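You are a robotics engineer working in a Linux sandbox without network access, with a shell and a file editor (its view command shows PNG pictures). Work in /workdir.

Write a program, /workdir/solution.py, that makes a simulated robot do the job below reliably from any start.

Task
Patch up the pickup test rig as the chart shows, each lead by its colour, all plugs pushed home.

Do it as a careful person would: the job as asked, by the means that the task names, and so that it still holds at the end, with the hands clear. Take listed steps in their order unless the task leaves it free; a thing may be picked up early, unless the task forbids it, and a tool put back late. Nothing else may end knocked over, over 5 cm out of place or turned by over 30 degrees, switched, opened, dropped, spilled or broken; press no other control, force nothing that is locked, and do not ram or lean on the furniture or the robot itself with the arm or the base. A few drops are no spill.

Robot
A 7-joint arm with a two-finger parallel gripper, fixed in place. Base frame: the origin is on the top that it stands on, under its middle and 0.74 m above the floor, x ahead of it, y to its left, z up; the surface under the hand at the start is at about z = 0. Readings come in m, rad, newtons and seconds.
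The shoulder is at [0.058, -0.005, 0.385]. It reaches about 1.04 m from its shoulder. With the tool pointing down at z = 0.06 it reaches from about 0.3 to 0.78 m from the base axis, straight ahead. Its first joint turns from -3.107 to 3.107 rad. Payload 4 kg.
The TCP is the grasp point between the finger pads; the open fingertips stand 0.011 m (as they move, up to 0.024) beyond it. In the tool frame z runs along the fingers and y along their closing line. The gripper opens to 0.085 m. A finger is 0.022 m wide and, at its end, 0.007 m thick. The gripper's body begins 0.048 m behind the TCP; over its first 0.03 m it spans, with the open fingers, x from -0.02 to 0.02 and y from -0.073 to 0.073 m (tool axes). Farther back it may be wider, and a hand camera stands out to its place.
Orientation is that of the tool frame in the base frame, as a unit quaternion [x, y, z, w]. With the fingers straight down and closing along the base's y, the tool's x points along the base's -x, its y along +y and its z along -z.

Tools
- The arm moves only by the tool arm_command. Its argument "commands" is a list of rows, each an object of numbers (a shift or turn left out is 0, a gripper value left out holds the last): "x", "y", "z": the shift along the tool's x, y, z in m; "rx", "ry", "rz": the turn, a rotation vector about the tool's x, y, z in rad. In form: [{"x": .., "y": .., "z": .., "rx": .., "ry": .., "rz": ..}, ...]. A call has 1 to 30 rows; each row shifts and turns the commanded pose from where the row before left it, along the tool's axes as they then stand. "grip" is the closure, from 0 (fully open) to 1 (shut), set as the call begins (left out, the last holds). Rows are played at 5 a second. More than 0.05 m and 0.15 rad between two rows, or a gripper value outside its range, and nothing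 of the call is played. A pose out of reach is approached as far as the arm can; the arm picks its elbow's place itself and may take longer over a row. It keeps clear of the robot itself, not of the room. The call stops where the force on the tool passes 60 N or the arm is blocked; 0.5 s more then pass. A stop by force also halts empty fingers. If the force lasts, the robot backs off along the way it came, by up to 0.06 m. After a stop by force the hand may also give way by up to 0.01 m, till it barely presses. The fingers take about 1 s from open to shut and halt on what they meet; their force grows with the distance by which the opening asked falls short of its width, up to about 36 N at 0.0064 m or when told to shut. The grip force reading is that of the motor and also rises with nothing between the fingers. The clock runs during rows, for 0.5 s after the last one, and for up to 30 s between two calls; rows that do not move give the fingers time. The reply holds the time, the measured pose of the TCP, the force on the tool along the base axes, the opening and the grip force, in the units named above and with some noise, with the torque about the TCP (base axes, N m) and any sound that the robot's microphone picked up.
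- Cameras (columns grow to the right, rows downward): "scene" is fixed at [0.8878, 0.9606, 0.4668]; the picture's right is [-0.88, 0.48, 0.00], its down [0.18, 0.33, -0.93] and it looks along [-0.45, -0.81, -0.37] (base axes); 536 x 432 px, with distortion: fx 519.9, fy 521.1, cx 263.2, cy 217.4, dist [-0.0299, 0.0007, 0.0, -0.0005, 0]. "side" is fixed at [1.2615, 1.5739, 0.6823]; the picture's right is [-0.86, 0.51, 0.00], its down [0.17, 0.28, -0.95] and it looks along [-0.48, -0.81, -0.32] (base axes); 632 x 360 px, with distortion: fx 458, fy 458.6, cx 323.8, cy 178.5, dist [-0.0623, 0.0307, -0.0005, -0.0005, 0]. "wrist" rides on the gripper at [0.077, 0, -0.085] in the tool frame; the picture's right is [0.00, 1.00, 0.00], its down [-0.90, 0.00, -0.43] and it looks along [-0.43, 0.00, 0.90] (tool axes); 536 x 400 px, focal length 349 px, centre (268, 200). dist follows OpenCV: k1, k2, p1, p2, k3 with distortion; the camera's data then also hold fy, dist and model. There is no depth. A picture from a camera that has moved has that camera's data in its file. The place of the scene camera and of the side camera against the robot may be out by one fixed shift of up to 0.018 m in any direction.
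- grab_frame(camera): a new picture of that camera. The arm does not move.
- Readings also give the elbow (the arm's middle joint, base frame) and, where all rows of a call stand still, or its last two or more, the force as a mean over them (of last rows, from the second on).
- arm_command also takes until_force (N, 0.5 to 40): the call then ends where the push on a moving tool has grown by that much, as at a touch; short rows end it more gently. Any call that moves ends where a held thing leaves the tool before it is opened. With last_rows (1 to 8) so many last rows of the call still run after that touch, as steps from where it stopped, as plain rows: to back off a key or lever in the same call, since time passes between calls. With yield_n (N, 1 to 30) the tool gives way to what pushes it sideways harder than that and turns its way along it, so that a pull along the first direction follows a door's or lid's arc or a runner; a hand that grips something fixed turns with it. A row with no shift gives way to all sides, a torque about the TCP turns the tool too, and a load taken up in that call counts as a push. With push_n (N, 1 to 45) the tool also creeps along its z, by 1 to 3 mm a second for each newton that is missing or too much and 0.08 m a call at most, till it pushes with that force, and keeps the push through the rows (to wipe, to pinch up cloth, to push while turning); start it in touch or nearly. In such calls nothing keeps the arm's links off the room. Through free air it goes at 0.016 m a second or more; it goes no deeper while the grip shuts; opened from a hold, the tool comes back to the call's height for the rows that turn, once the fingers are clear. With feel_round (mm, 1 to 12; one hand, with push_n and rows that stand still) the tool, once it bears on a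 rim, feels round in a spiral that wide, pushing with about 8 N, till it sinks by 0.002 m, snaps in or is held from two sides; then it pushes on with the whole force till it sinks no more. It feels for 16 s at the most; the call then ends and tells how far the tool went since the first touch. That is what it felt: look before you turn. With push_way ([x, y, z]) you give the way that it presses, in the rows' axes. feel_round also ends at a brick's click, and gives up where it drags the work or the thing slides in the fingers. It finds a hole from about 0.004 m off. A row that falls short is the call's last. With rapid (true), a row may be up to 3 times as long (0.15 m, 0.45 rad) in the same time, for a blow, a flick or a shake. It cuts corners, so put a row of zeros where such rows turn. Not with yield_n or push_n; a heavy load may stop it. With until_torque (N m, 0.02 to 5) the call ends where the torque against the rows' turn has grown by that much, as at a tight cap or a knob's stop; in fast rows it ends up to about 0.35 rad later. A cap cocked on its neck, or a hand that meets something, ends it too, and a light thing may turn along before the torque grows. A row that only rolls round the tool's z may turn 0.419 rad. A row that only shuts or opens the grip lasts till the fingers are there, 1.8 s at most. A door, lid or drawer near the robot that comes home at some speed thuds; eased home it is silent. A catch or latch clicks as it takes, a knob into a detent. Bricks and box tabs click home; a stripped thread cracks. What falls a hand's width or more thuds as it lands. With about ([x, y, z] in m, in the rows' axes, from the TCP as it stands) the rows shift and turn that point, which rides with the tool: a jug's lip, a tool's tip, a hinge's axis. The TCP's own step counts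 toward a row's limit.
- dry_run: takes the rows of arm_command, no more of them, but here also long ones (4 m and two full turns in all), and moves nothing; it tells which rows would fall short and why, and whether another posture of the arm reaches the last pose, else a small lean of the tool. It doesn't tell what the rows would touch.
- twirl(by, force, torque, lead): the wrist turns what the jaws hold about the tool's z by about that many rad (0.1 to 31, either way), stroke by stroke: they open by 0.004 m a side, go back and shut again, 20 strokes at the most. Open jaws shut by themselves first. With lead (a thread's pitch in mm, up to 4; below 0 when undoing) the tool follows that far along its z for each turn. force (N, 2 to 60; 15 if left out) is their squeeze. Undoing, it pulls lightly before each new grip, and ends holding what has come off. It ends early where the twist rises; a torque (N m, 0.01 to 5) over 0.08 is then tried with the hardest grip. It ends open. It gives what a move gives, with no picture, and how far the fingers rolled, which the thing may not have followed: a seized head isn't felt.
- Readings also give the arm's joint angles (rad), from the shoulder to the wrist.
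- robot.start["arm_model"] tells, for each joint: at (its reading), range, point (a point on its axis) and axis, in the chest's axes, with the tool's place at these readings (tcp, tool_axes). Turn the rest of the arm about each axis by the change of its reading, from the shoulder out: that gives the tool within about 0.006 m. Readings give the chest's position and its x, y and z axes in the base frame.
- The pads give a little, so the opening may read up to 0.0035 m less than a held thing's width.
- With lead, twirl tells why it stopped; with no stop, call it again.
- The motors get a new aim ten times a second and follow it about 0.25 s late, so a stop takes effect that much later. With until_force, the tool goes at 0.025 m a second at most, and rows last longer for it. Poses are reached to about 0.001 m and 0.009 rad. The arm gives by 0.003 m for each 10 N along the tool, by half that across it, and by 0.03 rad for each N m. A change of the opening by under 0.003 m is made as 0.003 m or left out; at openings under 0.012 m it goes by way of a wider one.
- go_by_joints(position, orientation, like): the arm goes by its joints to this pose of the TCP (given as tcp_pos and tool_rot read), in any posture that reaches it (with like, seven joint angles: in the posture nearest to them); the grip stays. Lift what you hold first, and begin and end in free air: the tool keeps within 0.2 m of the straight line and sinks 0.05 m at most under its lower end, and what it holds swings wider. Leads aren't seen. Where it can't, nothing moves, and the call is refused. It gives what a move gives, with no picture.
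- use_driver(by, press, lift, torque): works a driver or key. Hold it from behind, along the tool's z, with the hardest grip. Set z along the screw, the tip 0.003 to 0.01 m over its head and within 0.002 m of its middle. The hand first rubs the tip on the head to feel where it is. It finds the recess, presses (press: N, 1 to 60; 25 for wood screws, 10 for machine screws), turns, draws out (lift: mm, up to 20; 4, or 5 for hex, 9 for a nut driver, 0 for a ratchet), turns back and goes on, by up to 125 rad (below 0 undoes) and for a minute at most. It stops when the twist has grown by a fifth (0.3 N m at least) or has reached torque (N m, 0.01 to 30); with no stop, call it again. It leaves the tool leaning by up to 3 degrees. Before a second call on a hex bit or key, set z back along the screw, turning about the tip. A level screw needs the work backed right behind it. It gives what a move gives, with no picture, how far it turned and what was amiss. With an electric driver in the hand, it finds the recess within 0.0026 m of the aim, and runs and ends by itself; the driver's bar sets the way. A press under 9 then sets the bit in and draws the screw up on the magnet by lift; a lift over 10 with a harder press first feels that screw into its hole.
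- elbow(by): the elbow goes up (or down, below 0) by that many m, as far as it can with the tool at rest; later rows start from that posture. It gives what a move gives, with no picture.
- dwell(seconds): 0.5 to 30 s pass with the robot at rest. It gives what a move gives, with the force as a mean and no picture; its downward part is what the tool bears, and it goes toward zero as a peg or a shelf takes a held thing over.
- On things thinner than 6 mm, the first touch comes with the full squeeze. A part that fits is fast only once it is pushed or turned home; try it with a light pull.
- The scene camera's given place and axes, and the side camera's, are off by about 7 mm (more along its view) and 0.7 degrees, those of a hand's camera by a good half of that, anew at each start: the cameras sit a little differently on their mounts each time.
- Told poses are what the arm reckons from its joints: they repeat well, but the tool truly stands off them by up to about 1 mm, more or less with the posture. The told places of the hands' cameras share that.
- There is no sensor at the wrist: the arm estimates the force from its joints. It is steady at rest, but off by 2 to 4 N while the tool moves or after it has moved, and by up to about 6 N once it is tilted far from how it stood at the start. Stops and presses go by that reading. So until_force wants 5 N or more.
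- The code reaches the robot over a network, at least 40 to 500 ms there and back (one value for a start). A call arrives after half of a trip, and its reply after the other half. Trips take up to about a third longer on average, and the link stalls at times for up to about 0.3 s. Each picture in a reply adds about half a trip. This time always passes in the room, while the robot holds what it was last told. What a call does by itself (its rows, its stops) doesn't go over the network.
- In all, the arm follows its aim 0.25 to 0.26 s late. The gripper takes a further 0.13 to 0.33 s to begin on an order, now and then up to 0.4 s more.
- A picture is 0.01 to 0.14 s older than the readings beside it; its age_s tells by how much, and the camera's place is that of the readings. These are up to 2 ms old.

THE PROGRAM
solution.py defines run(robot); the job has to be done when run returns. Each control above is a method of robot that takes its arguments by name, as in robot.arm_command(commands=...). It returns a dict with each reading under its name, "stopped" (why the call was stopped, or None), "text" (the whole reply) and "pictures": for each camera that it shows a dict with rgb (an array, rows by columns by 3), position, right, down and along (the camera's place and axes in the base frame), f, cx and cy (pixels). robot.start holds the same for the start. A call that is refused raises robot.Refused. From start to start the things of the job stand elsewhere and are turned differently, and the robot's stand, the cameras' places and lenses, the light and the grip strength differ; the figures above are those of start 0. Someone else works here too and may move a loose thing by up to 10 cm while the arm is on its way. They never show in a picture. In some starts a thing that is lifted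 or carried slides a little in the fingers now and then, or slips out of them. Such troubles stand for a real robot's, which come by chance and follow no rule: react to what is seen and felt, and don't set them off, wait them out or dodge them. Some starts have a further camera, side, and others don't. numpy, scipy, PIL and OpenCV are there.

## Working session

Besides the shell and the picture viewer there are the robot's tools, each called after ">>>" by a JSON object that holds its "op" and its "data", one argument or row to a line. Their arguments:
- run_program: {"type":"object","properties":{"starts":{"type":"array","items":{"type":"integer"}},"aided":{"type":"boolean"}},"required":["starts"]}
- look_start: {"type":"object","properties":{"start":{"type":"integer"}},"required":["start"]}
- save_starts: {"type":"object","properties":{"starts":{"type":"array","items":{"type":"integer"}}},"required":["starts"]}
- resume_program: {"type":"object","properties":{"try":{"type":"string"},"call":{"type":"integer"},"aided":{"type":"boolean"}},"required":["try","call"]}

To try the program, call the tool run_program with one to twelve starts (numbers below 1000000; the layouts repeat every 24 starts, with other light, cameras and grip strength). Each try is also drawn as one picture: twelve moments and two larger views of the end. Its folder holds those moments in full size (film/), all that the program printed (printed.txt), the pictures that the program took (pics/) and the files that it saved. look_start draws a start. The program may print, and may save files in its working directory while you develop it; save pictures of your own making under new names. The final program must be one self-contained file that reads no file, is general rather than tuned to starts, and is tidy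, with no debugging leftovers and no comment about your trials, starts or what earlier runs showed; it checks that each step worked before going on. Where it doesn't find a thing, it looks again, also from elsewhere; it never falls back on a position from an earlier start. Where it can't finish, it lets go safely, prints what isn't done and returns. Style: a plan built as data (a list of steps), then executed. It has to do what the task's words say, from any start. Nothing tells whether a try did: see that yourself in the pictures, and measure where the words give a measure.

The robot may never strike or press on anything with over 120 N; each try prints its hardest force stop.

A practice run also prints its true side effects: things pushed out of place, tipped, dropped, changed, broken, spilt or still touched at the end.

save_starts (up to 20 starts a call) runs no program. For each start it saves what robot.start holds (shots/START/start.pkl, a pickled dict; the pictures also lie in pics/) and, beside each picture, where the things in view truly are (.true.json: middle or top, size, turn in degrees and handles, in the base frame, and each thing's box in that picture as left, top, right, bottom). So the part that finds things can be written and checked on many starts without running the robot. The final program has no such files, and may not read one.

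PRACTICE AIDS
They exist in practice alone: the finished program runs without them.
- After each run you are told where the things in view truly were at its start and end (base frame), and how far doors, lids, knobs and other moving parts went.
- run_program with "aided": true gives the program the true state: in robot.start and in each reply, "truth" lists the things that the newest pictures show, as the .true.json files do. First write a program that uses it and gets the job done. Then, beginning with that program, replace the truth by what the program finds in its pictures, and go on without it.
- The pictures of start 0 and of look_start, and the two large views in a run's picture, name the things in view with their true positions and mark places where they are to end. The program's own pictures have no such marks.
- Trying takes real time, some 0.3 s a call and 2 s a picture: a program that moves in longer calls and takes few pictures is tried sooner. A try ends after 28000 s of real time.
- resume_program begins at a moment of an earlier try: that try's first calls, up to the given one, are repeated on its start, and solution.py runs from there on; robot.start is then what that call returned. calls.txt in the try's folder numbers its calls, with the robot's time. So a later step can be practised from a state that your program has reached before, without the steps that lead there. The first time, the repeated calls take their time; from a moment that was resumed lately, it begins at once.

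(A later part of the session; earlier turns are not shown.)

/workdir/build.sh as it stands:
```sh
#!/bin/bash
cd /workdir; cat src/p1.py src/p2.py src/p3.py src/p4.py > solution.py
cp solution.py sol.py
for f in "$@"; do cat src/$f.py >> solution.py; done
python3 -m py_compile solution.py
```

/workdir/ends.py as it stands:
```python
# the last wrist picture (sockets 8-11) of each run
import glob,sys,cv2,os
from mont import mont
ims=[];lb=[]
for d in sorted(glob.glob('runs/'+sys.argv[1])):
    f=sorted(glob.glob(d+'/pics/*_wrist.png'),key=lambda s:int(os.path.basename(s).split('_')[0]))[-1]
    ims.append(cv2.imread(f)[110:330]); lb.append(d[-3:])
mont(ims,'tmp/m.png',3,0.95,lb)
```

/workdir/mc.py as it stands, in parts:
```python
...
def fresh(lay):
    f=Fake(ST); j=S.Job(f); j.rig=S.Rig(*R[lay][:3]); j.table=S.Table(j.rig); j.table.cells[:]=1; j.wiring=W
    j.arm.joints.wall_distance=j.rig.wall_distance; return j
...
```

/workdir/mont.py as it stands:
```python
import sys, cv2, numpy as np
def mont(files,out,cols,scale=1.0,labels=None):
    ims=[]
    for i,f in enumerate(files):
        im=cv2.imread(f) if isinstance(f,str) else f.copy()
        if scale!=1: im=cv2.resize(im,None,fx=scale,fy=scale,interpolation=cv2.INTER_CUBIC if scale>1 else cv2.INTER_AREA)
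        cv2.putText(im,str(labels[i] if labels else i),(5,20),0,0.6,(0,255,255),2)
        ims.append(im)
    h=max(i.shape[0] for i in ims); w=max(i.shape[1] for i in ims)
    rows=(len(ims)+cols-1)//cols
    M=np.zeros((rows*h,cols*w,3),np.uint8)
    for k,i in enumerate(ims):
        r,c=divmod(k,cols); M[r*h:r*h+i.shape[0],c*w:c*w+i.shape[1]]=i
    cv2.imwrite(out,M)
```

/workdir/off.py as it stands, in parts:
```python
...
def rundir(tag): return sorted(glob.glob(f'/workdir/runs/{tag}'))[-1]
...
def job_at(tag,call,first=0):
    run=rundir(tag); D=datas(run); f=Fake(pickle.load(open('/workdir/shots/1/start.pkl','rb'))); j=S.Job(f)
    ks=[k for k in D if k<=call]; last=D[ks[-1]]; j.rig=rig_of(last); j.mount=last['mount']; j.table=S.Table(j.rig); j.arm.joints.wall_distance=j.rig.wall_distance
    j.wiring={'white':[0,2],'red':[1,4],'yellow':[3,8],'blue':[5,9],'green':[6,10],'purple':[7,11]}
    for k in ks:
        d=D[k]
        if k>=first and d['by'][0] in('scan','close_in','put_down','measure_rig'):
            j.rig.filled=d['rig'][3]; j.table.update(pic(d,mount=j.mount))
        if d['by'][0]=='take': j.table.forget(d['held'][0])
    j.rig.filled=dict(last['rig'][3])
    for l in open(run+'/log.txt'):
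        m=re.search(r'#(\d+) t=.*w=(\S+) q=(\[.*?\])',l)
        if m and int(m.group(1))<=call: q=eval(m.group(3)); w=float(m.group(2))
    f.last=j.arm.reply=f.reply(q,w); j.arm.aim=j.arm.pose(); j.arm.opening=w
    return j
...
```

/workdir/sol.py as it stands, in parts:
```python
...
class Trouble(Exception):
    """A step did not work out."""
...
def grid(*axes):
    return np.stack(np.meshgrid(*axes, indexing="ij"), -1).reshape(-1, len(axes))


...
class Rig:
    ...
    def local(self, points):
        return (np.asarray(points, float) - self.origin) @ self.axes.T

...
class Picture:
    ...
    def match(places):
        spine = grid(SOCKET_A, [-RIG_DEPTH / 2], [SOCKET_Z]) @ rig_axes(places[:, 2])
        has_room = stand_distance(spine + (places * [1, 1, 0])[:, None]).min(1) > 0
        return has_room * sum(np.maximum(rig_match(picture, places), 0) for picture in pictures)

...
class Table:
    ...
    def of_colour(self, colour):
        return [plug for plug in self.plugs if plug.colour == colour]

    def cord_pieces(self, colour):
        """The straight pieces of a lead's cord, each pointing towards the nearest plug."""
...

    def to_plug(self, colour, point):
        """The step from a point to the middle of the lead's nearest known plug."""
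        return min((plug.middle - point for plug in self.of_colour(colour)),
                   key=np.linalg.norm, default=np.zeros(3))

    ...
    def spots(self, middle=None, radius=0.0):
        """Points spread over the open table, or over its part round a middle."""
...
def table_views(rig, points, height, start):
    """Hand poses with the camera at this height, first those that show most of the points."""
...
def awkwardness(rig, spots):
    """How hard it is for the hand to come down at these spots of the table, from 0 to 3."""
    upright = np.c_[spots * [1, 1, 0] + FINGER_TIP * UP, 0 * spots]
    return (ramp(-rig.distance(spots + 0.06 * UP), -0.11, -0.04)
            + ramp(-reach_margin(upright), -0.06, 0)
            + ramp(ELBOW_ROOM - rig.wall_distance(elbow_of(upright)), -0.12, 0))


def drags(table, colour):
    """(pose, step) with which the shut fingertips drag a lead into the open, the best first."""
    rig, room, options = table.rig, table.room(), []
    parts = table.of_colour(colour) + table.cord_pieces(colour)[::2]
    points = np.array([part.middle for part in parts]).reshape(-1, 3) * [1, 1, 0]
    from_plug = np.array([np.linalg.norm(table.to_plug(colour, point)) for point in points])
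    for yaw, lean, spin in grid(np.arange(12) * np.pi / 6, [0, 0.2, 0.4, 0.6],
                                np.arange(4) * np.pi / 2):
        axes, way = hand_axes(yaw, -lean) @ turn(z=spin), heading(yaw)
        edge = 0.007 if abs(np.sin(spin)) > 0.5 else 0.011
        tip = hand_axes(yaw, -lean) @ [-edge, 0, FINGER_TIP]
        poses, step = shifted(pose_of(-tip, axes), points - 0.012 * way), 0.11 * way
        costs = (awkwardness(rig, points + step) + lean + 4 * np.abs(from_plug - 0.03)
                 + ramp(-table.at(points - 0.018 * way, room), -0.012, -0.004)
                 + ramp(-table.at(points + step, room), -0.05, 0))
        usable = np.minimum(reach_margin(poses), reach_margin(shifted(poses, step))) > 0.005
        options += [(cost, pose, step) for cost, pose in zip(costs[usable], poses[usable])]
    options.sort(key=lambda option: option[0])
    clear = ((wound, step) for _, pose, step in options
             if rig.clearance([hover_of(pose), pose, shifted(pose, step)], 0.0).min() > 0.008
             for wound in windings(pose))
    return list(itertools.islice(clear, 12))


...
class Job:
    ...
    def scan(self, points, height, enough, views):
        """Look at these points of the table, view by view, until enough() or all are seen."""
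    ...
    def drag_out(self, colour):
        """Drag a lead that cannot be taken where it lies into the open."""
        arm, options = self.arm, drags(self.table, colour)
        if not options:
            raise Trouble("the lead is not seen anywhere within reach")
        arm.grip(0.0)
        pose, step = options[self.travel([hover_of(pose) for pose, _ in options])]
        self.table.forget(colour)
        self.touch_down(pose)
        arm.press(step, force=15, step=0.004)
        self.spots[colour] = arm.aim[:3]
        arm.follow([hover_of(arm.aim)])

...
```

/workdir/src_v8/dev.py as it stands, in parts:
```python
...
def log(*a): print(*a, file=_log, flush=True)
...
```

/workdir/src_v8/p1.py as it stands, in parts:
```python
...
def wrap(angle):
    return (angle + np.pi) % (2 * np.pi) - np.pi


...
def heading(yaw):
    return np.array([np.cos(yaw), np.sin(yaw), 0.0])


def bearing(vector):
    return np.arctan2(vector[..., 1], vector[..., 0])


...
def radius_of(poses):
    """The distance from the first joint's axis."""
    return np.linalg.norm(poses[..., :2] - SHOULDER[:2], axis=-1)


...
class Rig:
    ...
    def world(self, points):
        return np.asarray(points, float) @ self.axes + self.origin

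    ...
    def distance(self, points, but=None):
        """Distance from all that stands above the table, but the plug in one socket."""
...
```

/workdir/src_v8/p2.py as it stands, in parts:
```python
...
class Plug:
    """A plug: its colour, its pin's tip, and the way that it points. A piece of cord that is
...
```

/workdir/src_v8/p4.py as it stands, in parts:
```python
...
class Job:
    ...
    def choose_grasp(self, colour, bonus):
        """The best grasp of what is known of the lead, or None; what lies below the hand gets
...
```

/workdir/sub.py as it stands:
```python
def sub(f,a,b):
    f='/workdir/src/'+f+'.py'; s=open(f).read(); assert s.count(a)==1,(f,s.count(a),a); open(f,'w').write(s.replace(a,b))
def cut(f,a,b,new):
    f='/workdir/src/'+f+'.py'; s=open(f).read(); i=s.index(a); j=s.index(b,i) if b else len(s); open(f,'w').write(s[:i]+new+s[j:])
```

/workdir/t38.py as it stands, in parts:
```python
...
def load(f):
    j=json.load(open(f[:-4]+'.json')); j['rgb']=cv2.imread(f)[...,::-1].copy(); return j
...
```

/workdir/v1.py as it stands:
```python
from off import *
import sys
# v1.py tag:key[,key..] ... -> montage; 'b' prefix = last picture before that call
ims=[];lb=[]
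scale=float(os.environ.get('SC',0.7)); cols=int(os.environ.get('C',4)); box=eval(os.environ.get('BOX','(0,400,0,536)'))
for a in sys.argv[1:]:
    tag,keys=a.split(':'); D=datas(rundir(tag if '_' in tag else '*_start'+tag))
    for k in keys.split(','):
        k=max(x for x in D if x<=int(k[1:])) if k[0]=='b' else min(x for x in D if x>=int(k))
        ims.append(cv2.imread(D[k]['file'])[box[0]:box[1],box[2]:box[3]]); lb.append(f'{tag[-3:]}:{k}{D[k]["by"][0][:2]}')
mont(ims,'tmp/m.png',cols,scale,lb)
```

```bash
cd /workdir && cat > e10.py <<'EOF'
from sub import *
sub('p3','''    parts = table.of_colour(colour) + table.cord_pieces(colour)[::2]
    points = np.array([part.middle for part in parts]).reshape(-1, 3) * [1, 1, 0]
''','''    points = table.middles(colour) * [1, 1, 0]
''')
sub('p3','''    for yaw, lean, spin in grid(np.arange(12) * np.pi / 6, [0, 0.2, 0.4, 0.6],
                                np.arange(4) * np.pi / 2):
''','''    for yaw, lean, spin, length in grid(np.arange(12) * np.pi / 6, [0, 0.2, 0.4, 0.6],
                                        np.arange(4) * np.pi / 2, [0.11, 0.06]):
''')
sub('p3','''points - 0.012 * way), 0.11 * way
        costs = (awkwardness(rig, points + step) + lean + 4 * np.abs(from_plug - 0.03)
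''','''points - 0.012 * way), length * way
        costs = (awkwardness(rig, points + step) + lean + 4 * np.abs(from_plug - 0.03) - 20 * length
''')
sub('p2','''    def to_plug(self, colour, point):
''','''    def middles(self, colour):
        """The middles of all known parts of a lead."""
        parts = self.of_colour(colour) + self.cord_pieces(colour)
        return np.array([part.middle for part in parts]).reshape(-1, 3)

    def to_plug(self, colour, point):
''')
sub('p4','''        """Drag a lead that cannot be taken where it lies into the open."""
        arm, options = self.arm, drags(self.table, colour)
        if not options:
            raise Trouble("the lead is not seen anywhere within reach")
''','''        """Look closely at a lead that cannot be taken where it lies, and drag it into the open."""
        arm, middles = self.arm, self.table.middles(colour)
        if len(middles):
            self.scan(self.table.spots(np.median(middles, 0), 0.12), 0.3, lambda: False, views=2)
        options = drags(self.table, colour)
        if not options:
            raise Trouble("no part of the lead is seen within reach")
''')
EOF
python3 e10.py && ./build.sh dev && cat > t49.py <<'EOF'
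from off import *
import itertools,time
from sol import *
for tag,call in (('027_start221',22),('027_start221',291),('026_start173',281),('026_start162',0),('026_start186',0),('026_start187',0)):
    if call==0:
        L=open(rundir(tag)+'/log.txt').read(); i=L.index('> drag_out'); col=re.match(r'> drag_out \((\w+)',L[i:]).group(1); call=int(re.findall(r'#(\d+)',L[:i])[-1])
    else: col='green'
    j=job_at(tag,call); t=j.table; rig=j.rig
    t0=time.time(); dr=drags(t,col); print(tag,call,col,len(t.middles(col)),len(dr),round(time.time()-t0,1))
    for pose,step in dr[:3]: print('   ',rig.local(pose[:3]).round(3),pose[3:].round(2),(rig.axes@step).round(2))
    pts=t.spots(np.median(t.middles(col),0),0.12); v=table_views(rig,pts,0.3,j.arm.aim)
    print('   views',len(pts),len(v),[rig.local(x[:3]).round(2).tolist() for x in v[:2]])
EOF
python3 t49.py
```

```text
027_start221 22 green 14 5 1.8
    [-0.375 -0.114  0.025] [-3.14 -0.4   0.  ] [0.08 0.08 0.  ]
    [-0.375 -0.114  0.025] [-3.14 -0.4   0.  ] [0.04 0.04 0.  ]
    [-0.36  -0.114  0.025] [-3.14 -0.4   0.  ] [0.04 0.04 0.  ]
   views 43 46 [[-0.32, -0.03, 0.24], [-0.34, 0.0, 0.24]]
027_start221 291 green 8 1 1.6
    [-0.361 -0.114  0.025] [-3.14 -0.4   0.  ] [0.04 0.04 0.  ]
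   views 37 46 [[-0.25, -0.04, 0.21], [-0.25, -0.06, 0.24]]
026_start173 281 green 31 12 0.5
    [-0.39  -0.119  0.026] [-1.57 -0.4   0.  ] [0.08 0.08 0.  ]
    [-0.387 -0.116  0.025] [-3.14 -0.4   0.  ] [0.08 0.08 0.  ]
    [-0.397 -0.118  0.026] [-1.57 -0.4   0.  ] [0.08 0.08 0.  ]
   views 53 50 [[-0.29, -0.05, 0.24], [-0.34, -0.08, 0.24]]
026_start162 97 white 59 12 0.4
    [-0.279  0.17   0.026] [-2.62 -0.1   0.17] [-0.06 -0.1   0.  ]
    [-0.282  0.17   0.026] [-2.62 -0.1   0.17] [-0.06 -0.1   0.  ]
    [-0.285  0.171  0.026] [-2.62 -0.1   0.17] [-0.06 -0.1   0.  ]
   views 93 60 [[-0.27, 0.08, 0.2], [-0.15, 0.07, 0.2]]
026_start186 147 white 49 12 0.4
    [-0.303  0.175  0.026] [-2.62 -0.1   0.17] [-0.06 -0.1   0.  ]
    [-0.306  0.176  0.026] [-2.62 -0.1   0.17] [-0.06 -0.1   0.  ]
    [-0.269  0.166  0.026] [-5.76 -0.2   0.35] [-0.06 -0.1   0.  ]
   views 70 60 [[-0.27, 0.08, 0.2], [-0.15, 0.07, 0.2]]
026_start187 111 white 10 12 0.5
    [-0.141  0.044  0.025] [ 0.52 -0.35 -0.2 ] [-0.1   0.06  0.  ]
    [-0.138  0.043  0.025] [ 0.52 -0.35 -0.2 ] [-0.1   0.06  0.  ]
    [-0.145  0.046  0.024] [ 0.52 -0.52 -0.3 ] [-0.1   0.06  0.  ]
   views 60 58 [[-0.05, -0.01, 0.2], [0.02, 0.05, 0.21]]
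```

```bash
cd /workdir && cat mc.py | head -40; python3 - <<'EOF'
import json,glob,pickle
r=pickle.load(open('/workdir/rigs.pkl','rb')); print(type(r), len(r), list(r.items())[:3] if isinstance(r,dict) else r[:3])
f=glob.glob('/workdir/shots/5/pics/*.true.json'); print(f); d=json.load(open(f[0])); print(str(d)[:900])
EOF
```

```text
import os
os.environ['OMP_NUM_THREADS']='1'; os.environ['OPENBLAS_NUM_THREADS']='1'
from off import *
import sys,time,collections,multiprocessing as mp
cv2.setNumThreads(1)
R=pickle.load(open('rigs.pkl','rb')); ST=pickle.load(open('shots/1/start.pkl','rb')); ST.pop('pictures',None)
W={'white':[0,2],'red':[1,4],'yellow':[3,8],'blue':[5,9],'green':[6,10],'purple':[7,11]}
def fresh(lay):
    f=Fake(ST); j=S.Job(f); j.rig=S.Rig(*R[lay][:3]); j.table=S.Table(j.rig); j.table.cells[:]=1; j.wiring=W
    j.arm.joints.wall_distance=j.rig.wall_distance; return j
def put(j,pose,w):
    q=j.arm.joints.solve(pose)
    if q is None: return False
    j.robot.last=j.arm.reply=j.robot.reply(q,w); j.arm.aim=j.arm.pose(); j.arm.opening=0.0; return True
def trial(a):
    lay,seed=a; rng=np.random.default_rng(seed*100+lay); j=fresh(lay); sp=j.table.spots(); loc=j.rig.local(sp)
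    sp=sp[(np.abs(loc[:,0])<0.45)&(loc[:,1]<0.33)&(S.radius_of(sp)<0.33+0.35*(seed%3==0))]
    col=list(W)[rng.integers(6)]
    cf=f'tmp/mc/{lay}_{seed}.pkl'
    if os.path.exists(cf): m,g,rng=pickle.load(open(cf,'rb'))
    else:
      for _ in range(6):
        m=sp[rng.integers(len(sp))]+S.UP*0.0055; way=S.heading(rng.uniform(-np.pi,np.pi))
        plug=S.Plug(col,m+way*0.0275,way); g=S.best_grasp(j.table,plug,W[col])
        if g and g.direct: break
      else: g=None
      pickle.dump((m,g,rng),open(cf,'wb'))
    if g is None: return lay,seed,'nograsp',None,0
    hs=S.windings(S.hover_of(g.pose)); h=hs[rng.integers(len(hs))]
    if not put(j,h,0.0108): return lay,seed,'noik',None,0
    g.pose[3]=h[3]; j.held=g; t=time.time(); where=j.rig.local(m)[:2].round(2)
    try: j.hang()
    except S.Trouble: return lay,seed,'hang',where,0
    top=j.rig.local(j.arm.aim[:3])[:2].round(2); q=j.arm.angles().round(1)
    try: j.lay_towards_socket()
    except S.Trouble: return lay,seed,'lay',(where,top,q),time.time()-t
    return lay,seed,'ok',(np.linalg.norm(top-where),len(j.robot.calls),q[1]<-0.15),time.time()-t
if __name__=='__main__':
    n=int(sys.argv[1]); L=[0,1,2,3,4,5,7,10,13,18,20,23]
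    with mp.Pool(os.cpu_count()) as p: res=p.map(trial,[(l,s) for s in range(n) for l in L],1)
<class 'dict'> 24 [(0, array([0.51616979, 0.08283021, 5.49778714])), (1, array([0.3425, 0.38  , 0.    ])), (2, array([ 0.442     , -0.3045    ,  4.72838898]))]
['/workdir/shots/5/pics/000_wrist.true.json', '/workdir/shots/5/pics/000_side.true.json', '/workdir/shots/5/pics/000_scene.true.json']
{'time_s': 0.0, 'things': [{'name': 'white patch lead', 'centre': [0.74, -0.312, 0.003], 'corners': [[0.746, -0.238, 0.005], [0.706, -0.245, 0.005], [0.737, -0.369, 0.002], [0.767, -0.366, 0.002]], 'top_z': 0.005, 'box': [152, 239, 240, 275]}, {'name': 'white plug', 'centre': [0.741, -0.215, 0.006], 'size': [0.011, 0.011, 0.05], 'yaw': 39.0, 'tilt': 90, 'foot_top_z': [0.0, 0.011], 'box': [240, 255, 272, 265]}, {'name': 'white plug', 'centre': [0.702, -0.223, 0.006], 'size': [0.011, 0.011, 0.05], 'yaw': 175.0, 'tilt': 90, 'foot_top_z': [0.0, 0.011], 'box': [233, 233, 267, 243]}, {'name': 'red patch lead', 'centre': [0.252, 0.186, 0.003], 'corners': [[0.245, 0.242, 0.002], [0.215, 0.23, 0.002], [0.266, 0.113, 0.005], [0.302, 0.131, 0.005]], 'top_z': 0.005}, {'name': 'red plug', 'centre': [0.312, 0.11, 0.006], 'size': [0.011, 0.011, 0.05], 'yaw': 118.0, 'tilt': 90, 'foot_top_z': [0.0, 0.011
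```

```bash
cd /workdir && cat > mc2.py <<'EOF'
from mc import *
def lead(c,yaw):
    w=S.heading(yaw); s=np.cross(S.UP,w)
    mids=[c+0.095*w+k*0.02*s for k in (1,-1)]
    u=np.linspace(0.0725,-0.04,120)
    line=np.vstack([c+u[:,None]*w+0.02*s,c+u[:,None]*w-0.02*s,[c-0.04*w+0.02*(np.cos(t)*s-np.sin(t)*w) for t in np.linspace(0,np.pi,70)]])
    return mids,w,line
def trial(a):
    lay,seed=a; rng=np.random.default_rng(seed*100+lay); j=fresh(lay); t=j.table
    for _ in range(2000):
        c=j.rig.world([rng.uniform(-0.5,0.5),rng.uniform(-0.15,0.35),0]); mids,w,line=lead(c,rng.uniform(-np.pi,np.pi))
        P=np.vstack([line]+[m+k*w for m in mids for k in (-0.02,0,0.028)])+0.003*S.UP; L=j.rig.local(P)
        r=np.linalg.norm(np.array(mids)[:,:2],axis=1)
        if j.rig.distance(P).min()>0.004 and L[:,1].min()>-0.152 and L[:,1].max()<0.4 and np.abs(L[:,0]).max()<0.58 and r.max()<0.78 and S.awkwardness(j.rig,np.array(mids)).min()>0.5: break
    else: return lay,seed,'none',None
    from scipy.spatial import cKDTree
    flat=t.points.reshape(-1,3)[:,:2]
    near=cKDTree(line[:,:2]).query(flat,distance_upper_bound=0.003)[0]<0.0022
    body=np.vstack([m+np.linspace(-0.0135,0.0135,20)[:,None]*w for m in mids])
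    near|=cKDTree(body[:,:2]).query(flat,distance_upper_bound=0.006)[0]<0.0055
    t.cells[near.reshape(t.cells.shape)]=t.CODES['green']
    t.plugs=[S.Plug('green',m+0.0055*S.UP+0.0275*w,w) for m in mids]
    g=j.choose_grasp('green',0.4); info=(j.rig.local(np.mean(mids,0))[:2].round(2),round(float(S.wrap(S.bearing(w)-j.rig.yaw)),1),round(float(S.radius_of(np.mean(mids,0))),2))
    if g: return lay,seed,'cord' if g.plug.radius<0.004 else 'direct' if g.direct else 'indirect',info
    return lay,seed,'drag' if S.drags(t,'green') else 'STUCK',info
if __name__=='__main__':
    n=int(sys.argv[1]); L=[0,1,2,3,4,5,7,10,13,18,20,23]
    with mp.Pool(2) as p: res=p.map(trial,[(l,s) for s in range(n) for l in L],1)
    print(collections.Counter(r[2] for r in res))
    for r in res:
        if r[2]=='STUCK': print(r)
EOF
time timeout 560 python3 mc2.py 20
```

```text
Counter({'direct': 210, 'indirect': 20, 'cord': 8, 'drag': 2})
real	3m17.729s
user	6m24.225s
sys	0m4.203s
```

```bash
cd /workdir && sed -e 's/rng.uniform(-0.15,0.35)/rng.uniform(-0.15,0.0)/; s/\.min()>0.5: break/.min()>1.2: break/' mc2.py > mc3.py && time timeout 570 python3 mc3.py 16
```

```text
Counter({'direct': 167, 'none': 16, 'cord': 7, 'indirect': 1, 'drag': 1})
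real	2m43.598s
user	5m19.495s
sys	0m3.578s
```

```bash
cd /workdir && grep -n "^ *[!>=]" runs/027_start235/log.txt | grep -v "correct\|let_go\|seat_in\|pin_at\|push_home\|= search\|calibrate\|> insert\|touch_down" | cut -c1-175 | awk 'NR>8' | head -90; grep -c REFUSED runs/027*/log.txt; python3 ends.py '027*'
```

```text
32: = read_chart (_, _) {'white': [0, 2], 'red': [1, 4], 'yellow': [3, 8], 'blue': [5, 9], 'green': [6, 10], 'purple': [7, 11]}
33:> survey ()
41:= order_of_leads (_, {'white': [0, 2], 'red': [1, 4], 'yellow': [3, 8], 'blue': [5, 9], 'green': [6, 10], 'purple': [7, 11]}) (yellow, white, red, blue, green, purple)
42:> plug_in (yellow, 1)
43: > close_in (yellow)
49: = close_in  G(yellow at [-0.2424, 0.1141, 0.0055] yaw -2.21 tilt 0.00 lean [ 0. -0.] op 0.026 hold 0.84 cost 0.01 tip [-0.034   0.      0.0185])
50: > take (G(yellow at [-0.2424, 0.1141, 0.0055] yaw -2.21 tilt 0.00 lean [ 0. -0.] op 0.026 hold 0.84 cost 0.01 tip [-0.034   0.      0.0185]))
58: > hang ()
60: > lay_towards_socket ()
67:  = lay (_) 0
68: = lay_towards_socket  (3, [0.3135, 0.1252, 0.0602, -0.0057, -0.0001, -0.0179])
84: > check_seats ((3))
91:  > take_at_socket (3, 0.0041)
98:  = take_at_socket  G(yellow at [0.0382, 0.3747, 0.0165] yaw 0.00 tilt 0.09 lean [-0.   -0.09] op 0.020 hold 0.84 cost 0.26 tip [-0.0347  0.      0.0115])
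114: > unplug (3)
115:  > take_at_socket (3)
122:  = take_at_socket  G(yellow at [0.0382, 0.3747, 0.0165] yaw 0.00 tilt 0.09 lean [-0.   -0.09] op 0.020 hold 0.84 cost 0.26 tip [-0.0341  0.      0.0114])
127: > hang ()
129: > lay_towards_socket ()
136:  = lay (_) 0
137: = lay_towards_socket  (3, [0.3175, 0.1261, 0.0514, -0.0023, -0.1002, -0.0679])
153:> plug_in (yellow, 2)
154: > close_in (yellow)
155:  > search (yellow)
164: = close_in  G(yellow at [-0.2399, 0.1795, 0.0055] yaw 1.72 tilt 0.00 lean [ 0. -0.] op 0.026 hold 0.70 cost 0.29 tip [-0.037   0.      0.0185])
165: > take (G(yellow at [-0.2399, 0.1795, 0.0055] yaw 1.72 tilt 0.00 lean [ 0. -0.] op 0.026 hold 0.70 cost 0.29 tip [-0.037   0.      0.0185]))
173: > swing_to_socket (8)
179: = swing_to_socket  (8, [0.3081, -0.0624, 0.0588, -6.3145, 0.4172, -0.1261])
195:> plug_in (white, 1)
196: > close_in (white)
204: = close_in  G(white at [-0.2155, 0.0767, 0.0055] yaw 0.71 tilt 0.00 lean [ 0. -0.] op 0.026 hold 0.84 cost -0.03 tip [-0.034   0.      0.0185])
205: > take (G(white at [-0.2155, 0.0767, 0.0055] yaw 0.71 tilt 0.00 lean [ 0. -0.] op 0.026 hold 0.84 cost -0.03 tip [-0.034   0.      0.0185]))
213: > hang ()
228: ! hang no clear way leads there
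229:! plug_in no clear way leads there
230:> recover ()
231: > put_down ()
232:  > hang ()
236:  ! hang no clear way leads there
237: ! put_down no clear way leads there
238: > lower ()
244:> plug_in (white, 1)
245: > close_in (white)
246:  > search (white)
255: = close_in  G(white at [-0.267, 0.126, 0.0055] yaw -0.05 tilt 0.00 lean [ 0. -0.] op 0.026 hold 0.84 cost -0.03 tip [-0.034   0.      0.0185])
256: > take (G(white at [-0.267, 0.126, 0.0055] yaw -0.05 tilt 0.00 lean [ 0. -0.] op 0.026 hold 0.84 cost -0.03 tip [-0.034   0.      0.0185]))
264: > hang ()
266: > lay_towards_socket ()
273:  = lay (_) 0
274: = lay_towards_socket  (0, [0.3172, 0.2331, 0.0607, -0.0057, 0.0001, 0.0128])
290:> plug_in (white, 2)
291: > close_in (white)
292:  > search (white)
301: = close_in  G(white at [-0.2215, 0.185, 0.0055] yaw 2.18 tilt -0.00 lean [-0.09  0.13] op 0.018 hold 0.50 cost 1.49 tip [-0.034  0.     0.021])
302: > take (G(white at [-0.2215, 0.185, 0.0055] yaw 2.18 tilt -0.00 lean [-0.09  0.13] op 0.018 hold 0.50 cost 1.49 tip [-0.034  0.     0.021]))
311: > swing_to_socket (2)
314: = swing_to_socket  (2, [0.3141, 0.1612, 0.0625, -0.0057, 0.0, 0.0002])
330:> plug_in (red, 1)
331: > close_in (red)
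338: = close_in  G(red at [0.1663, 0.0661, 0.0055] yaw 2.16 tilt 0.00 lean [ 0.04 -0.07] op 0.026 hold 0.55 cost 1.40 tip [-0.037   0.      0.0201])
339: > take (G(red at [0.1663, 0.0661, 0.0055] yaw 2.16 tilt 0.00 lean [ 0.04 -0.07] op 0.026 hold 0.55 cost 1.40 tip [-0.037   0.      0.0201]))
347: > hang ()
349: > lay_towards_socket ()
359:  = lay (_) 0
360: = lay_towards_socket  (1, [0.3121, 0.1973, 0.0615, -0.0057, 0.0001, 0.0148])
376:> plug_in (red, 2)
377: > close_in (red)
378:  > search (red)
387: = close_in  G(red at [-0.2979, 0.2864, 0.0055] yaw 2.91 tilt 0.00 lean [ 0. -0.] op 0.026 hold 0.84 cost 0.10 tip [-0.034   0.      0.0185])
388: > take (G(red at [-0.2979, 0.2864, 0.0055] yaw 2.91 tilt 0.00 lean [ 0. -0.] op 0.026 hold 0.84 cost 0.10 tip [-0.034   0.      0.0185]))
396: > swing_to_socket (4)
400: = swing_to_socket  (4, [0.3135, 0.0911, 0.0603, -0.0057, -0.1, -0.0003])
416:> plug_in (blue, 1)
417: > close_in (blue)
424: = close_in  G(blue at [0.1714, 0.1315, 0.0055] yaw 1.50 tilt 0.26 lean [ 0.26 -0.02] op 0.026 hold 0.52 cost 1.31 tip [-0.03    0.      0.0292])
425: > take (G(blue at [0.1714, 0.1315, 0.0055] yaw 1.50 tilt 0.26 lean [ 0.26 -0.02] op 0.026 hold 0.52 cost 1.31 tip [-0.03    0.      0.0292]))
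433: > hang ()
435: > lay_towards_socket ()
442:  = lay (_) 0
443: = lay_towards_socket  (9, [0.3112, -0.0992, 0.0605, -6.3403, 0.4103, -0.2493])
459: > check_seats ((9))
467:  > take_at_socket (9, 0.0039)
476:  ! take_at_socket the plug is not in the fingers as it should be
477: ! check_seats the plug is not in the fingers as it should be
478:! plug_in the plug is not in the fingers as it should be
479:> recover ()
484:> plug_in (blue, 1)
485: > check_seats ((9))
492:  > take_at_socket (9, 0.0068)
501:  ! take_at_socket the plug is not in the fingers as it should be
runs/027_start216/log.txt:0
runs/027_start219/log.txt:0
runs/027_start220/log.txt:0
runs/027_start221/log.txt:0
runs/027_start223/log.txt:1
runs/027_start224/log.txt:0
runs/027_start228/log.txt:0
runs/027_start229/log.txt:0
runs/027_start230/log.txt:0
runs/027_start234/log.txt:0
runs/027_start235/log.txt:8
runs/027_start239/log.txt:1
```

View /workdir/tmp/m.png

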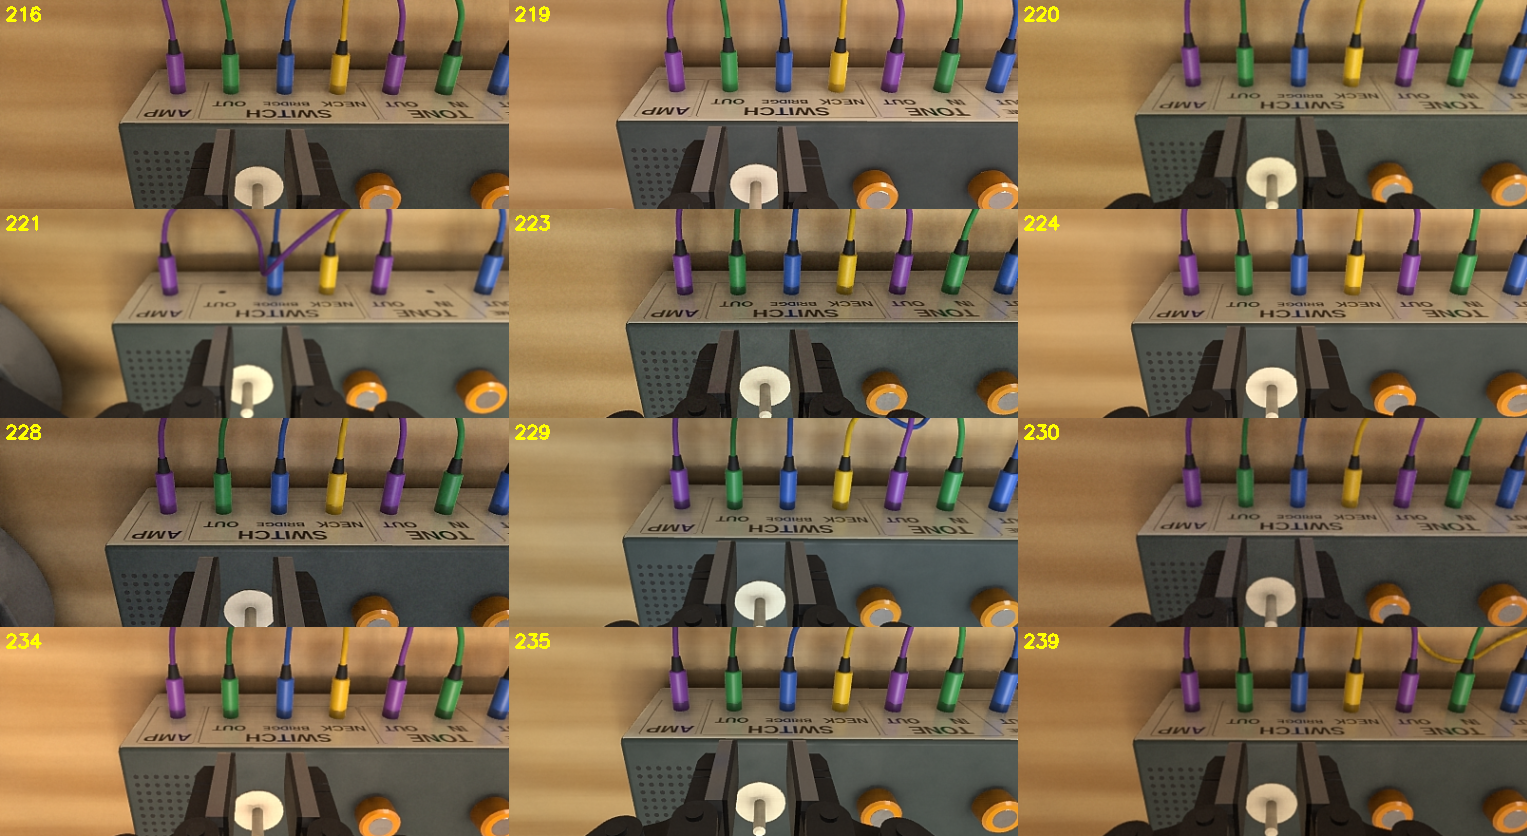

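```bash
cd /workdir && sed -n '1,31p' runs/027_start235/log.txt | grep "calibrate\|fit_socket\|find_rig" | cut -c1-200; sed -n '69,113p;213,243p' runs/027_start235/log.txt | cut -c1-165;  sed -n '443,476p' runs/027_start235/log.txt | cut -c1-165
```

```text
  = find_rig ((_, _, _)) ([0.3385, 0.036, -0.004], 1.6202)
 = find_rig ((_)) ([0.343, 0.038, 6.2723], 0.7942)
  = fit_socket_row (_, _) None
  = calibrate ['12:0-11'] [ 0.   0.9 -2.  -1.2 -3.8 -1.7] 0.36 [0.3442 0.0342] 6.2757
  = calibrate ['12:0-11', '5:0-5'] [ 1.9  2.3 -1.1 -3.9 -3.  -3.2] 0.35 [0.3464 0.0364] 6.2773
  = calibrate ['12:0-11', '5:0-5', '5:6-11'] [ 1.6  3.1 -0.7 -4.1 -2.3 -4.9] 0.34 [0.3474 0.036 ] 6.2792
  = calibrate ['12:0-11', '5:0-5', '5:6-11', '12:0-11'] [ 2.   3.2 -0.8 -3.6 -3.3 -3.3] 0.41 [0.3474 0.0362] 6.2775
 > insert (3, [0.3135, 0.1252, 0.0602, -0.0057, -0.0001, -0.0179])
    #46 t=143 n=6 adz=[-0.0886, 0.04, 0.0598] F=[-1.1, -0.5, -0.7] w=0.0108 q=[0.6, 0.8, 0.2, 2.4, 0.9, -0.2, 1.7]  
    #47 picture ['insert', 'plug_in']
  = correct d=[-0.  -0.   0.8] tip=[-34.1   1.2  19.6] tilt 0.018 -> 0.040
    #48 t=145 n=2 adz=[-0.0886, 0.0411, 0.0601] F=[-0.4, -0.9, -0.7] w=0.0108 q=[0.7, 0.8, 0.2, 2.5, 0.9, -0.2, 1.8]  
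    #49 t=149 n=19 adz=[-0.0891, 0.0275, 0.0598] F=[0.1, -1.0, -1.1] w=0.0108 q=[0.6, 0.8, 0.2, 2.4, 0.9, -0.1, 1.8] stopped in row 15: the force on the tool changed
  = pin_at (3) [-0.0005, -0.0073, -0.0006]
 > push_home (3)
    #50 t=152 n=19 adz=[-0.089, 0.0254, 0.0592] F=[-0.1, 0.2, -0.9] w=0.0108 q=[0.6, 0.8, 0.1, 2.4, 0.9, -0.1, 1.8] stopped in row 13: the force on the tool changed 
  > let_go ()
    #51 t=154 n=1 adz=[-0.0891, 0.0256, 0.059] F=[1.3, -0.1, -0.4] w=0.0108 q=[0.6, 0.8, 0.2, 2.4, 0.9, -0.1, 1.8]  
    #52 t=155 n=1 adz=[-0.0888, 0.0254, 0.0594] F=[0.9, -0.9, -1.4] w=0.0196 q=[0.6, 0.8, 0.2, 2.4, 0.9, -0.1, 1.8]  
    #53 t=157 n=6 adz=[-0.0881, 0.0269, 0.1194] F=[0.7, -0.3, -2.1] w=0.0196 q=[0.3, 0.6, -0.3, 2.4, 0.9, 0.2, 1.8]  
    #54 picture ['push_home', 'plug_in']
  = seat_in (_, 3) 0.0046
 > check_seats ((3))
    #55 t=161 n=0 adz=[-0.0899, 0.0203, 0.16] F=[-0.5, -0.3, -1.1] w=0.0196 q=[0.3, 0.5, -0.2, 2.3, 0.2, 0.4, 2.5]  
    #56 picture ['check_seats', 'is_stuck']
  = seat_in (_, 3) 0.0042
    #57 t=164 n=0 adz=[-0.0896, 0.0104, 0.1296] F=[0.2, -0.8, -0.1] w=0.0196 q=[0.4, 0.6, -0.1, 2.3, 0.2, 0.3, 2.5]  
    #58 picture ['check_seats', 'is_stuck']
  = seat_in (_, 3) 0.0041
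  > take_at_socket (3, 0.0041)
    #59 t=166 n=1 adz=[-0.0896, 0.0103, 0.13] F=[0.2, -0.9, -0.1] w=0.0224 q=[0.4, 0.6, -0.1, 2.3, 0.2, 0.3, 2.5]  
    #60 t=168 n=0 adz=[-0.0961, 0.0304, 0.1096] F=[-0.7, -1.1, -1.3] w=0.0224 q=[0.8, 0.6, 0.2, 2.4, 0.1, 0.1, 2.4]  
    #61 t=170 n=4 adz=[-0.0905, 0.0151, 0.0855] F=[-0.7, -1.6, -0.8] w=0.0224 q=[0.7, 0.7, 0.2, 2.4, 0.1, 0.0, 2.4]  
    #62 t=174 n=12 adz=[-0.0915, 0.0159, 0.0513] F=[-0.3, -0.1, 1.6] w=0.0224 q=[0.7, 0.8, 0.2, 2.4, 0.1, -0.1, 2.4]  
    #63 t=175 n=2 adz=[-0.0906, 0.0257, 0.0504] F=[-0.4, 0.1, -1.0] w=0.0224 q=[0.7, 0.8, 0.2, 2.4, 0.1, -0.1, 2.4]  
    #64 t=177 n=1 adz=[-0.0906, 0.0257, 0.0503] F=[-0.8, -1.1, -1.0] w=0.0108 q=[0.7, 0.8, 0.2, 2.4, 0.1, -0.1, 2.4]  
  = take_at_socket  G(yellow at [0.0382, 0.3747, 0.0165] yaw 0.00 tilt 0.09 lean [-0.   -0.09] op 0.020 hold 0.84 cost 0.26 tip [-0.0347  0.      0.0115])
  > push_home (3, G(yellow at [0.0382, 0.3747, 0.0165] yaw 0.00 tilt 0.09 lean [-0.   -0.09] op 0.020 hold 0.84 cost 0.26 tip [-0.0347  0.      0.0115]))
    #65 t=180 n=19 adz=[-0.0903, 0.0253, 0.0503] F=[-1.0, -2.0, -0.8] w=0.0104 q=[0.7, 0.8, 0.2, 2.4, 0.1, -0.1, 2.4] stopped in row 11: the force on the tool change
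    #66 t=181 n=1 adz=[-0.0903, 0.0254, 0.05] F=[-2.2, -1.7, -0.6] w=0.0104 q=[0.7, 0.8, 0.2, 2.4, 0.1, -0.1, 2.4]  
    #67 picture ['push_home', 'check_seats']
   = correct d=[1.  1.2 0.6] tip=[-33.7   1.2  12.1] tilt 0.090 -> 0.103
    #68 t=183 n=1 adz=[-0.0909, 0.0249, 0.05] F=[-0.5, -0.3, -1.2] w=0.0152 q=[0.7, 0.8, 0.2, 2.4, 0.1, -0.1, 2.4]  
    #69 t=185 n=3 adz=[-0.0916, 0.0445, 0.0557] F=[0.9, -0.8, -1.2] w=0.0148 q=[0.8, 0.8, 0.2, 2.5, 0.1, -0.1, 2.4]  
    #70 t=187 n=1 adz=[-0.0914, 0.0444, 0.0556] F=[0.9, -1.2, -1.0] w=0.0075 q=[0.8, 0.8, 0.2, 2.5, 0.1, -0.1, 2.4]  
    #71 t=191 n=22 adz=[-0.0895, 0.0439, 0.0558] F=[-1.8, 1.8, 0.0] w=0.0075 q=[0.7, 0.8, 0.2, 2.4, 0.2, -0.0, 2.4] stopped in row 16: the force on the tool changed 
   > let_go ()
    #72 t=192 n=1 adz=[-0.0895, 0.0439, 0.0558] F=[-1.9, 1.8, -0.1] w=0.0075 q=[0.7, 0.8, 0.2, 2.4, 0.2, -0.0, 2.4]  
    #73 t=194 n=1 adz=[-0.0888, 0.0433, 0.0555] F=[0.2, -0.2, -1.3] w=0.0200 q=[0.7, 0.8, 0.2, 2.4, 0.2, -0.0, 2.4]  
    #74 t=196 n=6 adz=[-0.095, 0.0464, 0.1146] F=[-0.3, -1.0, -0.8] w=0.0200 q=[0.7, 0.6, 0.2, 2.4, 0.2, 0.2, 2.4]  
    #75 picture ['push_home', 'check_seats']
   = seat_in (_, 3) 0.0044
 > hang ()
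    #139 t=354 n=0 adz=[-0.2086, 0.076, 0.1631] F=[-0.2, -1.2, -1.4] w=0.0108 q=[1.4, 0.5, 0.7, 2.3, -0.7, 0.6, -2.6]  
    #140 t=357 n=0 adz=[-0.2054, 0.0699, 0.2419] F=[-0.2, 0.0, -2.5] w=0.0108 q=[1.2, 0.3, 0.5, 2.2, -0.2, 0.7, -3.0]  
    #141 REFUSED go_by_joints it found no way there; nothing moved [0.284 0.239 0.321] [ 1.54  0.18  0.86  2.01 -0.17  1.01 -3.04]
    #142 t=359 n=0 adz=[-0.2116, 0.0815, 0.1894] F=[0.0, 0.0, -1.1] w=0.0108 q=[1.3, 0.4, 0.5, 2.2, -0.4, 0.6, -2.9]  
    #143 t=362 n=0 adz=[-0.2054, 0.0702, 0.2952] F=[0.4, -0.8, -1.1] w=0.0108 q=[1.5, 0.2, 0.7, 2.1, -0.2, 0.9, -3.0]  
    #144 REFUSED go_by_joints it found no way there; nothing moved [0.289 0.236 0.4  ] [ 1.96  0.13  1.32  1.84 -0.13  1.28 -3.04]
    #145 t=365 n=0 adz=[-0.2109, 0.082, 0.1371] F=[-0.7, 0.0, -0.4] w=0.0108 q=[1.3, 0.6, 0.5, 2.3, -0.7, 0.5, -2.6]  
    #146 t=367 n=0 adz=[-0.2108, 0.0816, 0.19] F=[-1.6, 0.4, -1.1] w=0.0108 q=[1.3, 0.4, 0.5, 2.2, -0.4, 0.6, -2.9]  
    #147 t=369 n=0 adz=[-0.2073, 0.0739, 0.2599] F=[-0.5, -1.4, -1.1] w=0.0108 q=[1.3, 0.3, 0.6, 2.1, -0.2, 0.8, -3.0]  
    #148 REFUSED go_by_joints it found no way there; nothing moved [0.282 0.24  0.33 ] [ 1.62  0.18  0.94  2.   -0.17  1.05 -3.04]
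    #149 t=372 n=0 adz=[-0.2109, 0.0812, 0.1422] F=[-1.1, -0.3, -0.6] w=0.0108 q=[1.3, 0.6, 0.6, 2.3, -0.7, 0.5, -2.6]  
    #150 t=374 n=0 adz=[-0.2113, 0.0818, 0.2017] F=[-0.3, -1.0, -2.1] w=0.0108 q=[1.3, 0.4, 0.5, 2.2, -0.3, 0.6, -2.9]  
    #151 t=376 n=0 adz=[-0.2116, 0.0814, 0.2597] F=[-1.3, -0.6, -0.7] w=0.0108 q=[1.4, 0.3, 0.6, 2.1, -0.2, 0.8, -3.0]  
    #152 REFUSED go_by_joints it found no way there; nothing moved [0.278 0.242 0.33 ] [ 1.67  0.18  0.98  2.   -0.18  1.05 -3.04]
 ! hang no clear way leads there
! plug_in no clear way leads there
> recover ()
 > put_down ()
  > hang ()
    #153 REFUSED go_by_joints it found no way there; nothing moved [0.279 0.232 0.33 ] [ 1.66  0.16  0.98  2.02 -0.15  1.04 -3.04]
    #154 t=379 n=0 adz=[-0.2165, 0.0759, 0.2589] F=[-1.3, -0.9, -0.9] w=0.0108 q=[1.4, 0.3, 0.6, 2.1, -0.2, 0.8, -3.0]  
    #155 REFUSED go_by_joints it found no way there; nothing moved [0.3   0.227 0.4  ] [ 1.81  0.1   1.17  1.83 -0.1   1.27 -3.04]
  ! hang no clear way leads there
 ! put_down no clear way leads there
 > lower ()
    #156 t=384 n=0 adz=[-0.2402, 0.1205, 0.0397] F=[0.6, -0.9, -0.9] w=0.0108 q=[1.1, 0.8, 0.1, 2.3, -0.9, 0.0, -2.6]  
  > let_go ()
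    #157 t=385 n=1 adz=[-0.2406, 0.1204, 0.0399] F=[0.6, -0.9, -0.7] w=0.0108 q=[1.1, 0.8, 0.1, 2.3, -0.9, 0.0, -2.6]  
    #158 t=386 n=1 adz=[-0.2405, 0.1204, 0.0398] F=[0.8, -1.0, -1.0] w=0.0196 q=[1.1, 0.8, 0.1, 2.3, -0.9, 0.0, -2.6]  
    #159 t=388 n=6 adz=[-0.24, 0.1208, 0.1004] F=[-0.4, -1.0, -1.4] w=0.0196 q=[1.3, 0.7, 0.4, 2.3, -0.8, 0.3, -2.6]  
 = lay_towards_socket  (9, [0.3112, -0.0992, 0.0605, -6.3403, 0.4103, -0.2493])
 > insert (9, [0.3112, -0.0992, 0.0605, -6.3403, 0.4103, -0.2493])
    #284 t=732 n=7 adz=[0.1358, 0.0414, 0.0603] F=[-2.0, -1.1, -1.4] w=0.0108 q=[-1.3, 1.0, -0.5, 2.4, -0.3, 0.0, -2.0]  
    #285 picture ['insert', 'plug_in']
  = correct d=[ 0.1 -0.   0.2] tip=[-29.4   1.3  28.8] tilt 0.240 -> 0.245
    #286 t=734 n=2 adz=[0.1358, 0.0414, 0.0606] F=[-1.9, -1.3, -1.7] w=0.0108 q=[-1.3, 1.0, -0.5, 2.4, -0.3, 0.0, -2.0]  
    #287 t=738 n=19 adz=[0.1359, 0.0272, 0.0604] F=[-3.6, -1.6, -2.1] w=0.0108 q=[-1.3, 1.0, -0.5, 2.4, -0.3, 0.0, -2.0] stopped in row 15: the force on the tool cha
  = pin_at (9) [0.0003, -0.0084, -0.0001]
 > push_home (9)
    #288 t=741 n=19 adz=[0.1358, 0.0262, 0.0606] F=[-4.6, -2.0, -1.9] w=0.0108 q=[-1.3, 1.0, -0.5, 2.4, -0.3, 0.0, -2.0] stopped in row 10: the force on the tool cha
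  > let_go ()
    #289 t=742 n=1 adz=[0.1357, 0.0264, 0.0605] F=[-6.1, -2.0, -2.2] w=0.0108 q=[-1.3, 1.0, -0.5, 2.4, -0.3, 0.0, -2.0]  
    #290 t=744 n=1 adz=[0.1355, 0.0256, 0.0603] F=[-2.1, -1.0, -2.0] w=0.0196 q=[-1.3, 1.0, -0.5, 2.4, -0.3, 0.0, -2.0]  
    #291 t=746 n=6 adz=[0.1598, 0.0402, 0.1138] F=[-0.8, -0.9, -2.1] w=0.0196 q=[-1.3, 0.8, -0.5, 2.3, -0.3, 0.3, -2.0]  
    #292 picture ['push_home', 'plug_in']
  = seat_in (_, 9) 0.0032
 > check_seats ((9))
    #293 t=749 n=0 adz=[0.1444, 0.0504, 0.1168] F=[-0.7, -0.3, -1.9] w=0.0196 q=[-0.7, 0.6, -0.1, 2.4, -0.3, 0.3, -2.2]  
    #294 t=752 n=0 adz=[0.1257, 0.0196, 0.1605] F=[0.3, -0.2, -2.3] w=0.0196 q=[-0.2, 0.4, 0.2, 2.4, -0.3, 0.3, -2.6]  
    #295 picture ['check_seats', 'is_stuck']
  = seat_in (_, 9) 0.0039
    #296 t=754 n=0 adz=[0.1259, 0.0108, 0.1295] F=[-0.8, -0.5, -2.7] w=0.0196 q=[-0.2, 0.5, 0.1, 2.4, -0.3, 0.2, -2.5]  
    #297 picture ['check_seats', 'is_stuck']
  = seat_in (_, 9) 0.0039
  > take_at_socket (9, 0.0039)
    #298 t=756 n=1 adz=[0.1258, 0.0107, 0.1298] F=[-0.6, -0.8, -2.7] w=0.0224 q=[-0.2, 0.5, 0.1, 2.4, -0.3, 0.2, -2.5]  
    #299 t=758 n=0 adz=[0.1262, 0.0102, 0.1904] F=[0.1, -0.3, -2.3] w=0.0224 q=[-0.0, 0.4, 0.4, 2.3, -0.3, 0.5, -2.5]  
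    #300 t=762 n=0 adz=[0.1536, 0.0359, 0.1903] F=[-0.5, -0.5, -2.9] w=0.0224 q=[-1.2, 0.5, -0.3, 2.3, -0.4, 0.6, -2.0]  
    #301 t=765 n=0 adz=[0.1537, 0.0357, 0.1038] F=[-0.8, -0.8, -1.6] w=0.0224 q=[-1.2, 0.8, -0.5, 2.3, -0.3, 0.3, -2.1]  
    #302 t=767 n=5 adz=[0.1289, 0.0166, 0.085] F=[-1.2, -0.8, -1.4] w=0.0224 q=[-1.1, 0.9, -0.5, 2.3, -0.3, 0.2, -2.1]  
    #303 t=769 n=12 adz=[0.1315, 0.0161, 0.0703] F=[-0.4, -2.3, 1.7] w=0.0227 q=[-1.1, 0.9, -0.5, 2.3, -0.3, 0.2, -2.1] stopped in row 8: the force on the tool chang
    #304 t=771 n=2 adz=[0.1303, 0.0246, 0.0695] F=[1.1, -3.9, -1.3] w=0.0227 q=[-1.2, 0.9, -0.5, 2.3, -0.3, 0.1, -2.1]  
    #305 t=772 n=1 adz=[0.1294, 0.0255, 0.0693] F=[-1.4, -1.2, -1.7] w=0.0000 q=[-1.2, 0.9, -0.5, 2.3, -0.3, 0.1, -2.1]  
  ! take_at_socket the plug is not in the fingers as it should be
```

```bash
cd /workdir && sed -n '137,152p;477,560p' runs/027_start235/log.txt | grep -v "let_go" | cut -c1-135 | grep "^ *[!>=]\|snap\|picture"; BOX='(110,330,130,400)' SC=1.4 C=4 python3 v1.py 235:47,58,67,75,285,297,315,330
```

```text
 = lay_towards_socket  (3, [0.3175, 0.1261, 0.0514, -0.0023, -0.1002, -0.0679])
 > insert (3, [0.3175, 0.1261, 0.0514, -0.0023, -0.1002, -0.0679])
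    #93 picture ['insert', 'plug_in']
  = correct d=[-0.1  0.   1. ] tip=[-29.8   1.3  12.4] tilt 0.068 -> 0.098
  = pin_at (3) [-0.0004, -0.0088, -0.0012]
 > push_home (3)
    #100 picture ['push_home', 'plug_in']
  = seat_in (_, 3) 0.0008
 ! check_seats the plug is not in the fingers as it should be
! plug_in the plug is not in the fingers as it should be
> recover ()
> plug_in (blue, 1)
 > check_seats ((9))
    #310 picture ['check_seats', 'is_stuck']
  = seat_in (_, 9) 0.0068
    #312 picture ['check_seats', 'is_stuck']
  = seat_in (_, 9) 0.0073
  > take_at_socket (9, 0.0068)
  ! take_at_socket the plug is not in the fingers as it should be
 ! check_seats the plug is not in the fingers as it should be
! plug_in the plug is not in the fingers as it should be
> recover ()
> plug_in (blue, 1)
 > check_seats ((9))
    #325 picture ['check_seats', 'is_stuck']
  = seat_in (_, 9) 0.0079
    #327 picture ['check_seats', 'is_stuck']
  = seat_in (_, 9) 0.0078
  > take_at_socket (9, 0.0078)
  ! take_at_socket the plug is not in the fingers as it should be
 ! check_seats the plug is not in the fingers as it should be
! plug_in the plug is not in the fingers as it should be
> recover ()
> plug_in (blue, 1)
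 > check_seats ((9))
    #340 picture ['check_seats', 'is_stuck']
  = seat_in (_, 9) inf
    #342 picture ['check_seats', 'is_stuck']
  = seat_in (_, 9) inf
 > close_in (blue)
  > search (blue)
    #346 picture ['scan', 'search']
  = search  True
    #350 picture ['close_in', 'plug_in']
 = close_in  G(blue at [0.325, 0.2485, 0.0055] yaw -2.62 tilt 0.00 lean [ 0. -0.] op 0.026 hold 0.84 cost 0.10 tip [-0.034   0.      0.
 > take (G(blue at [0.325, 0.2485, 0.0055] yaw -2.62 tilt 0.00 lean [ 0. -0.] op 0.026 hold 0.84 cost 0.10 tip [-0.034   0.      0.0185
  = touch_down ([0.1027, -0.2841, 0.024, -2.6289, 0.0, -0.0]) -0.0003
    #355 picture ['take', 'plug_in']
```

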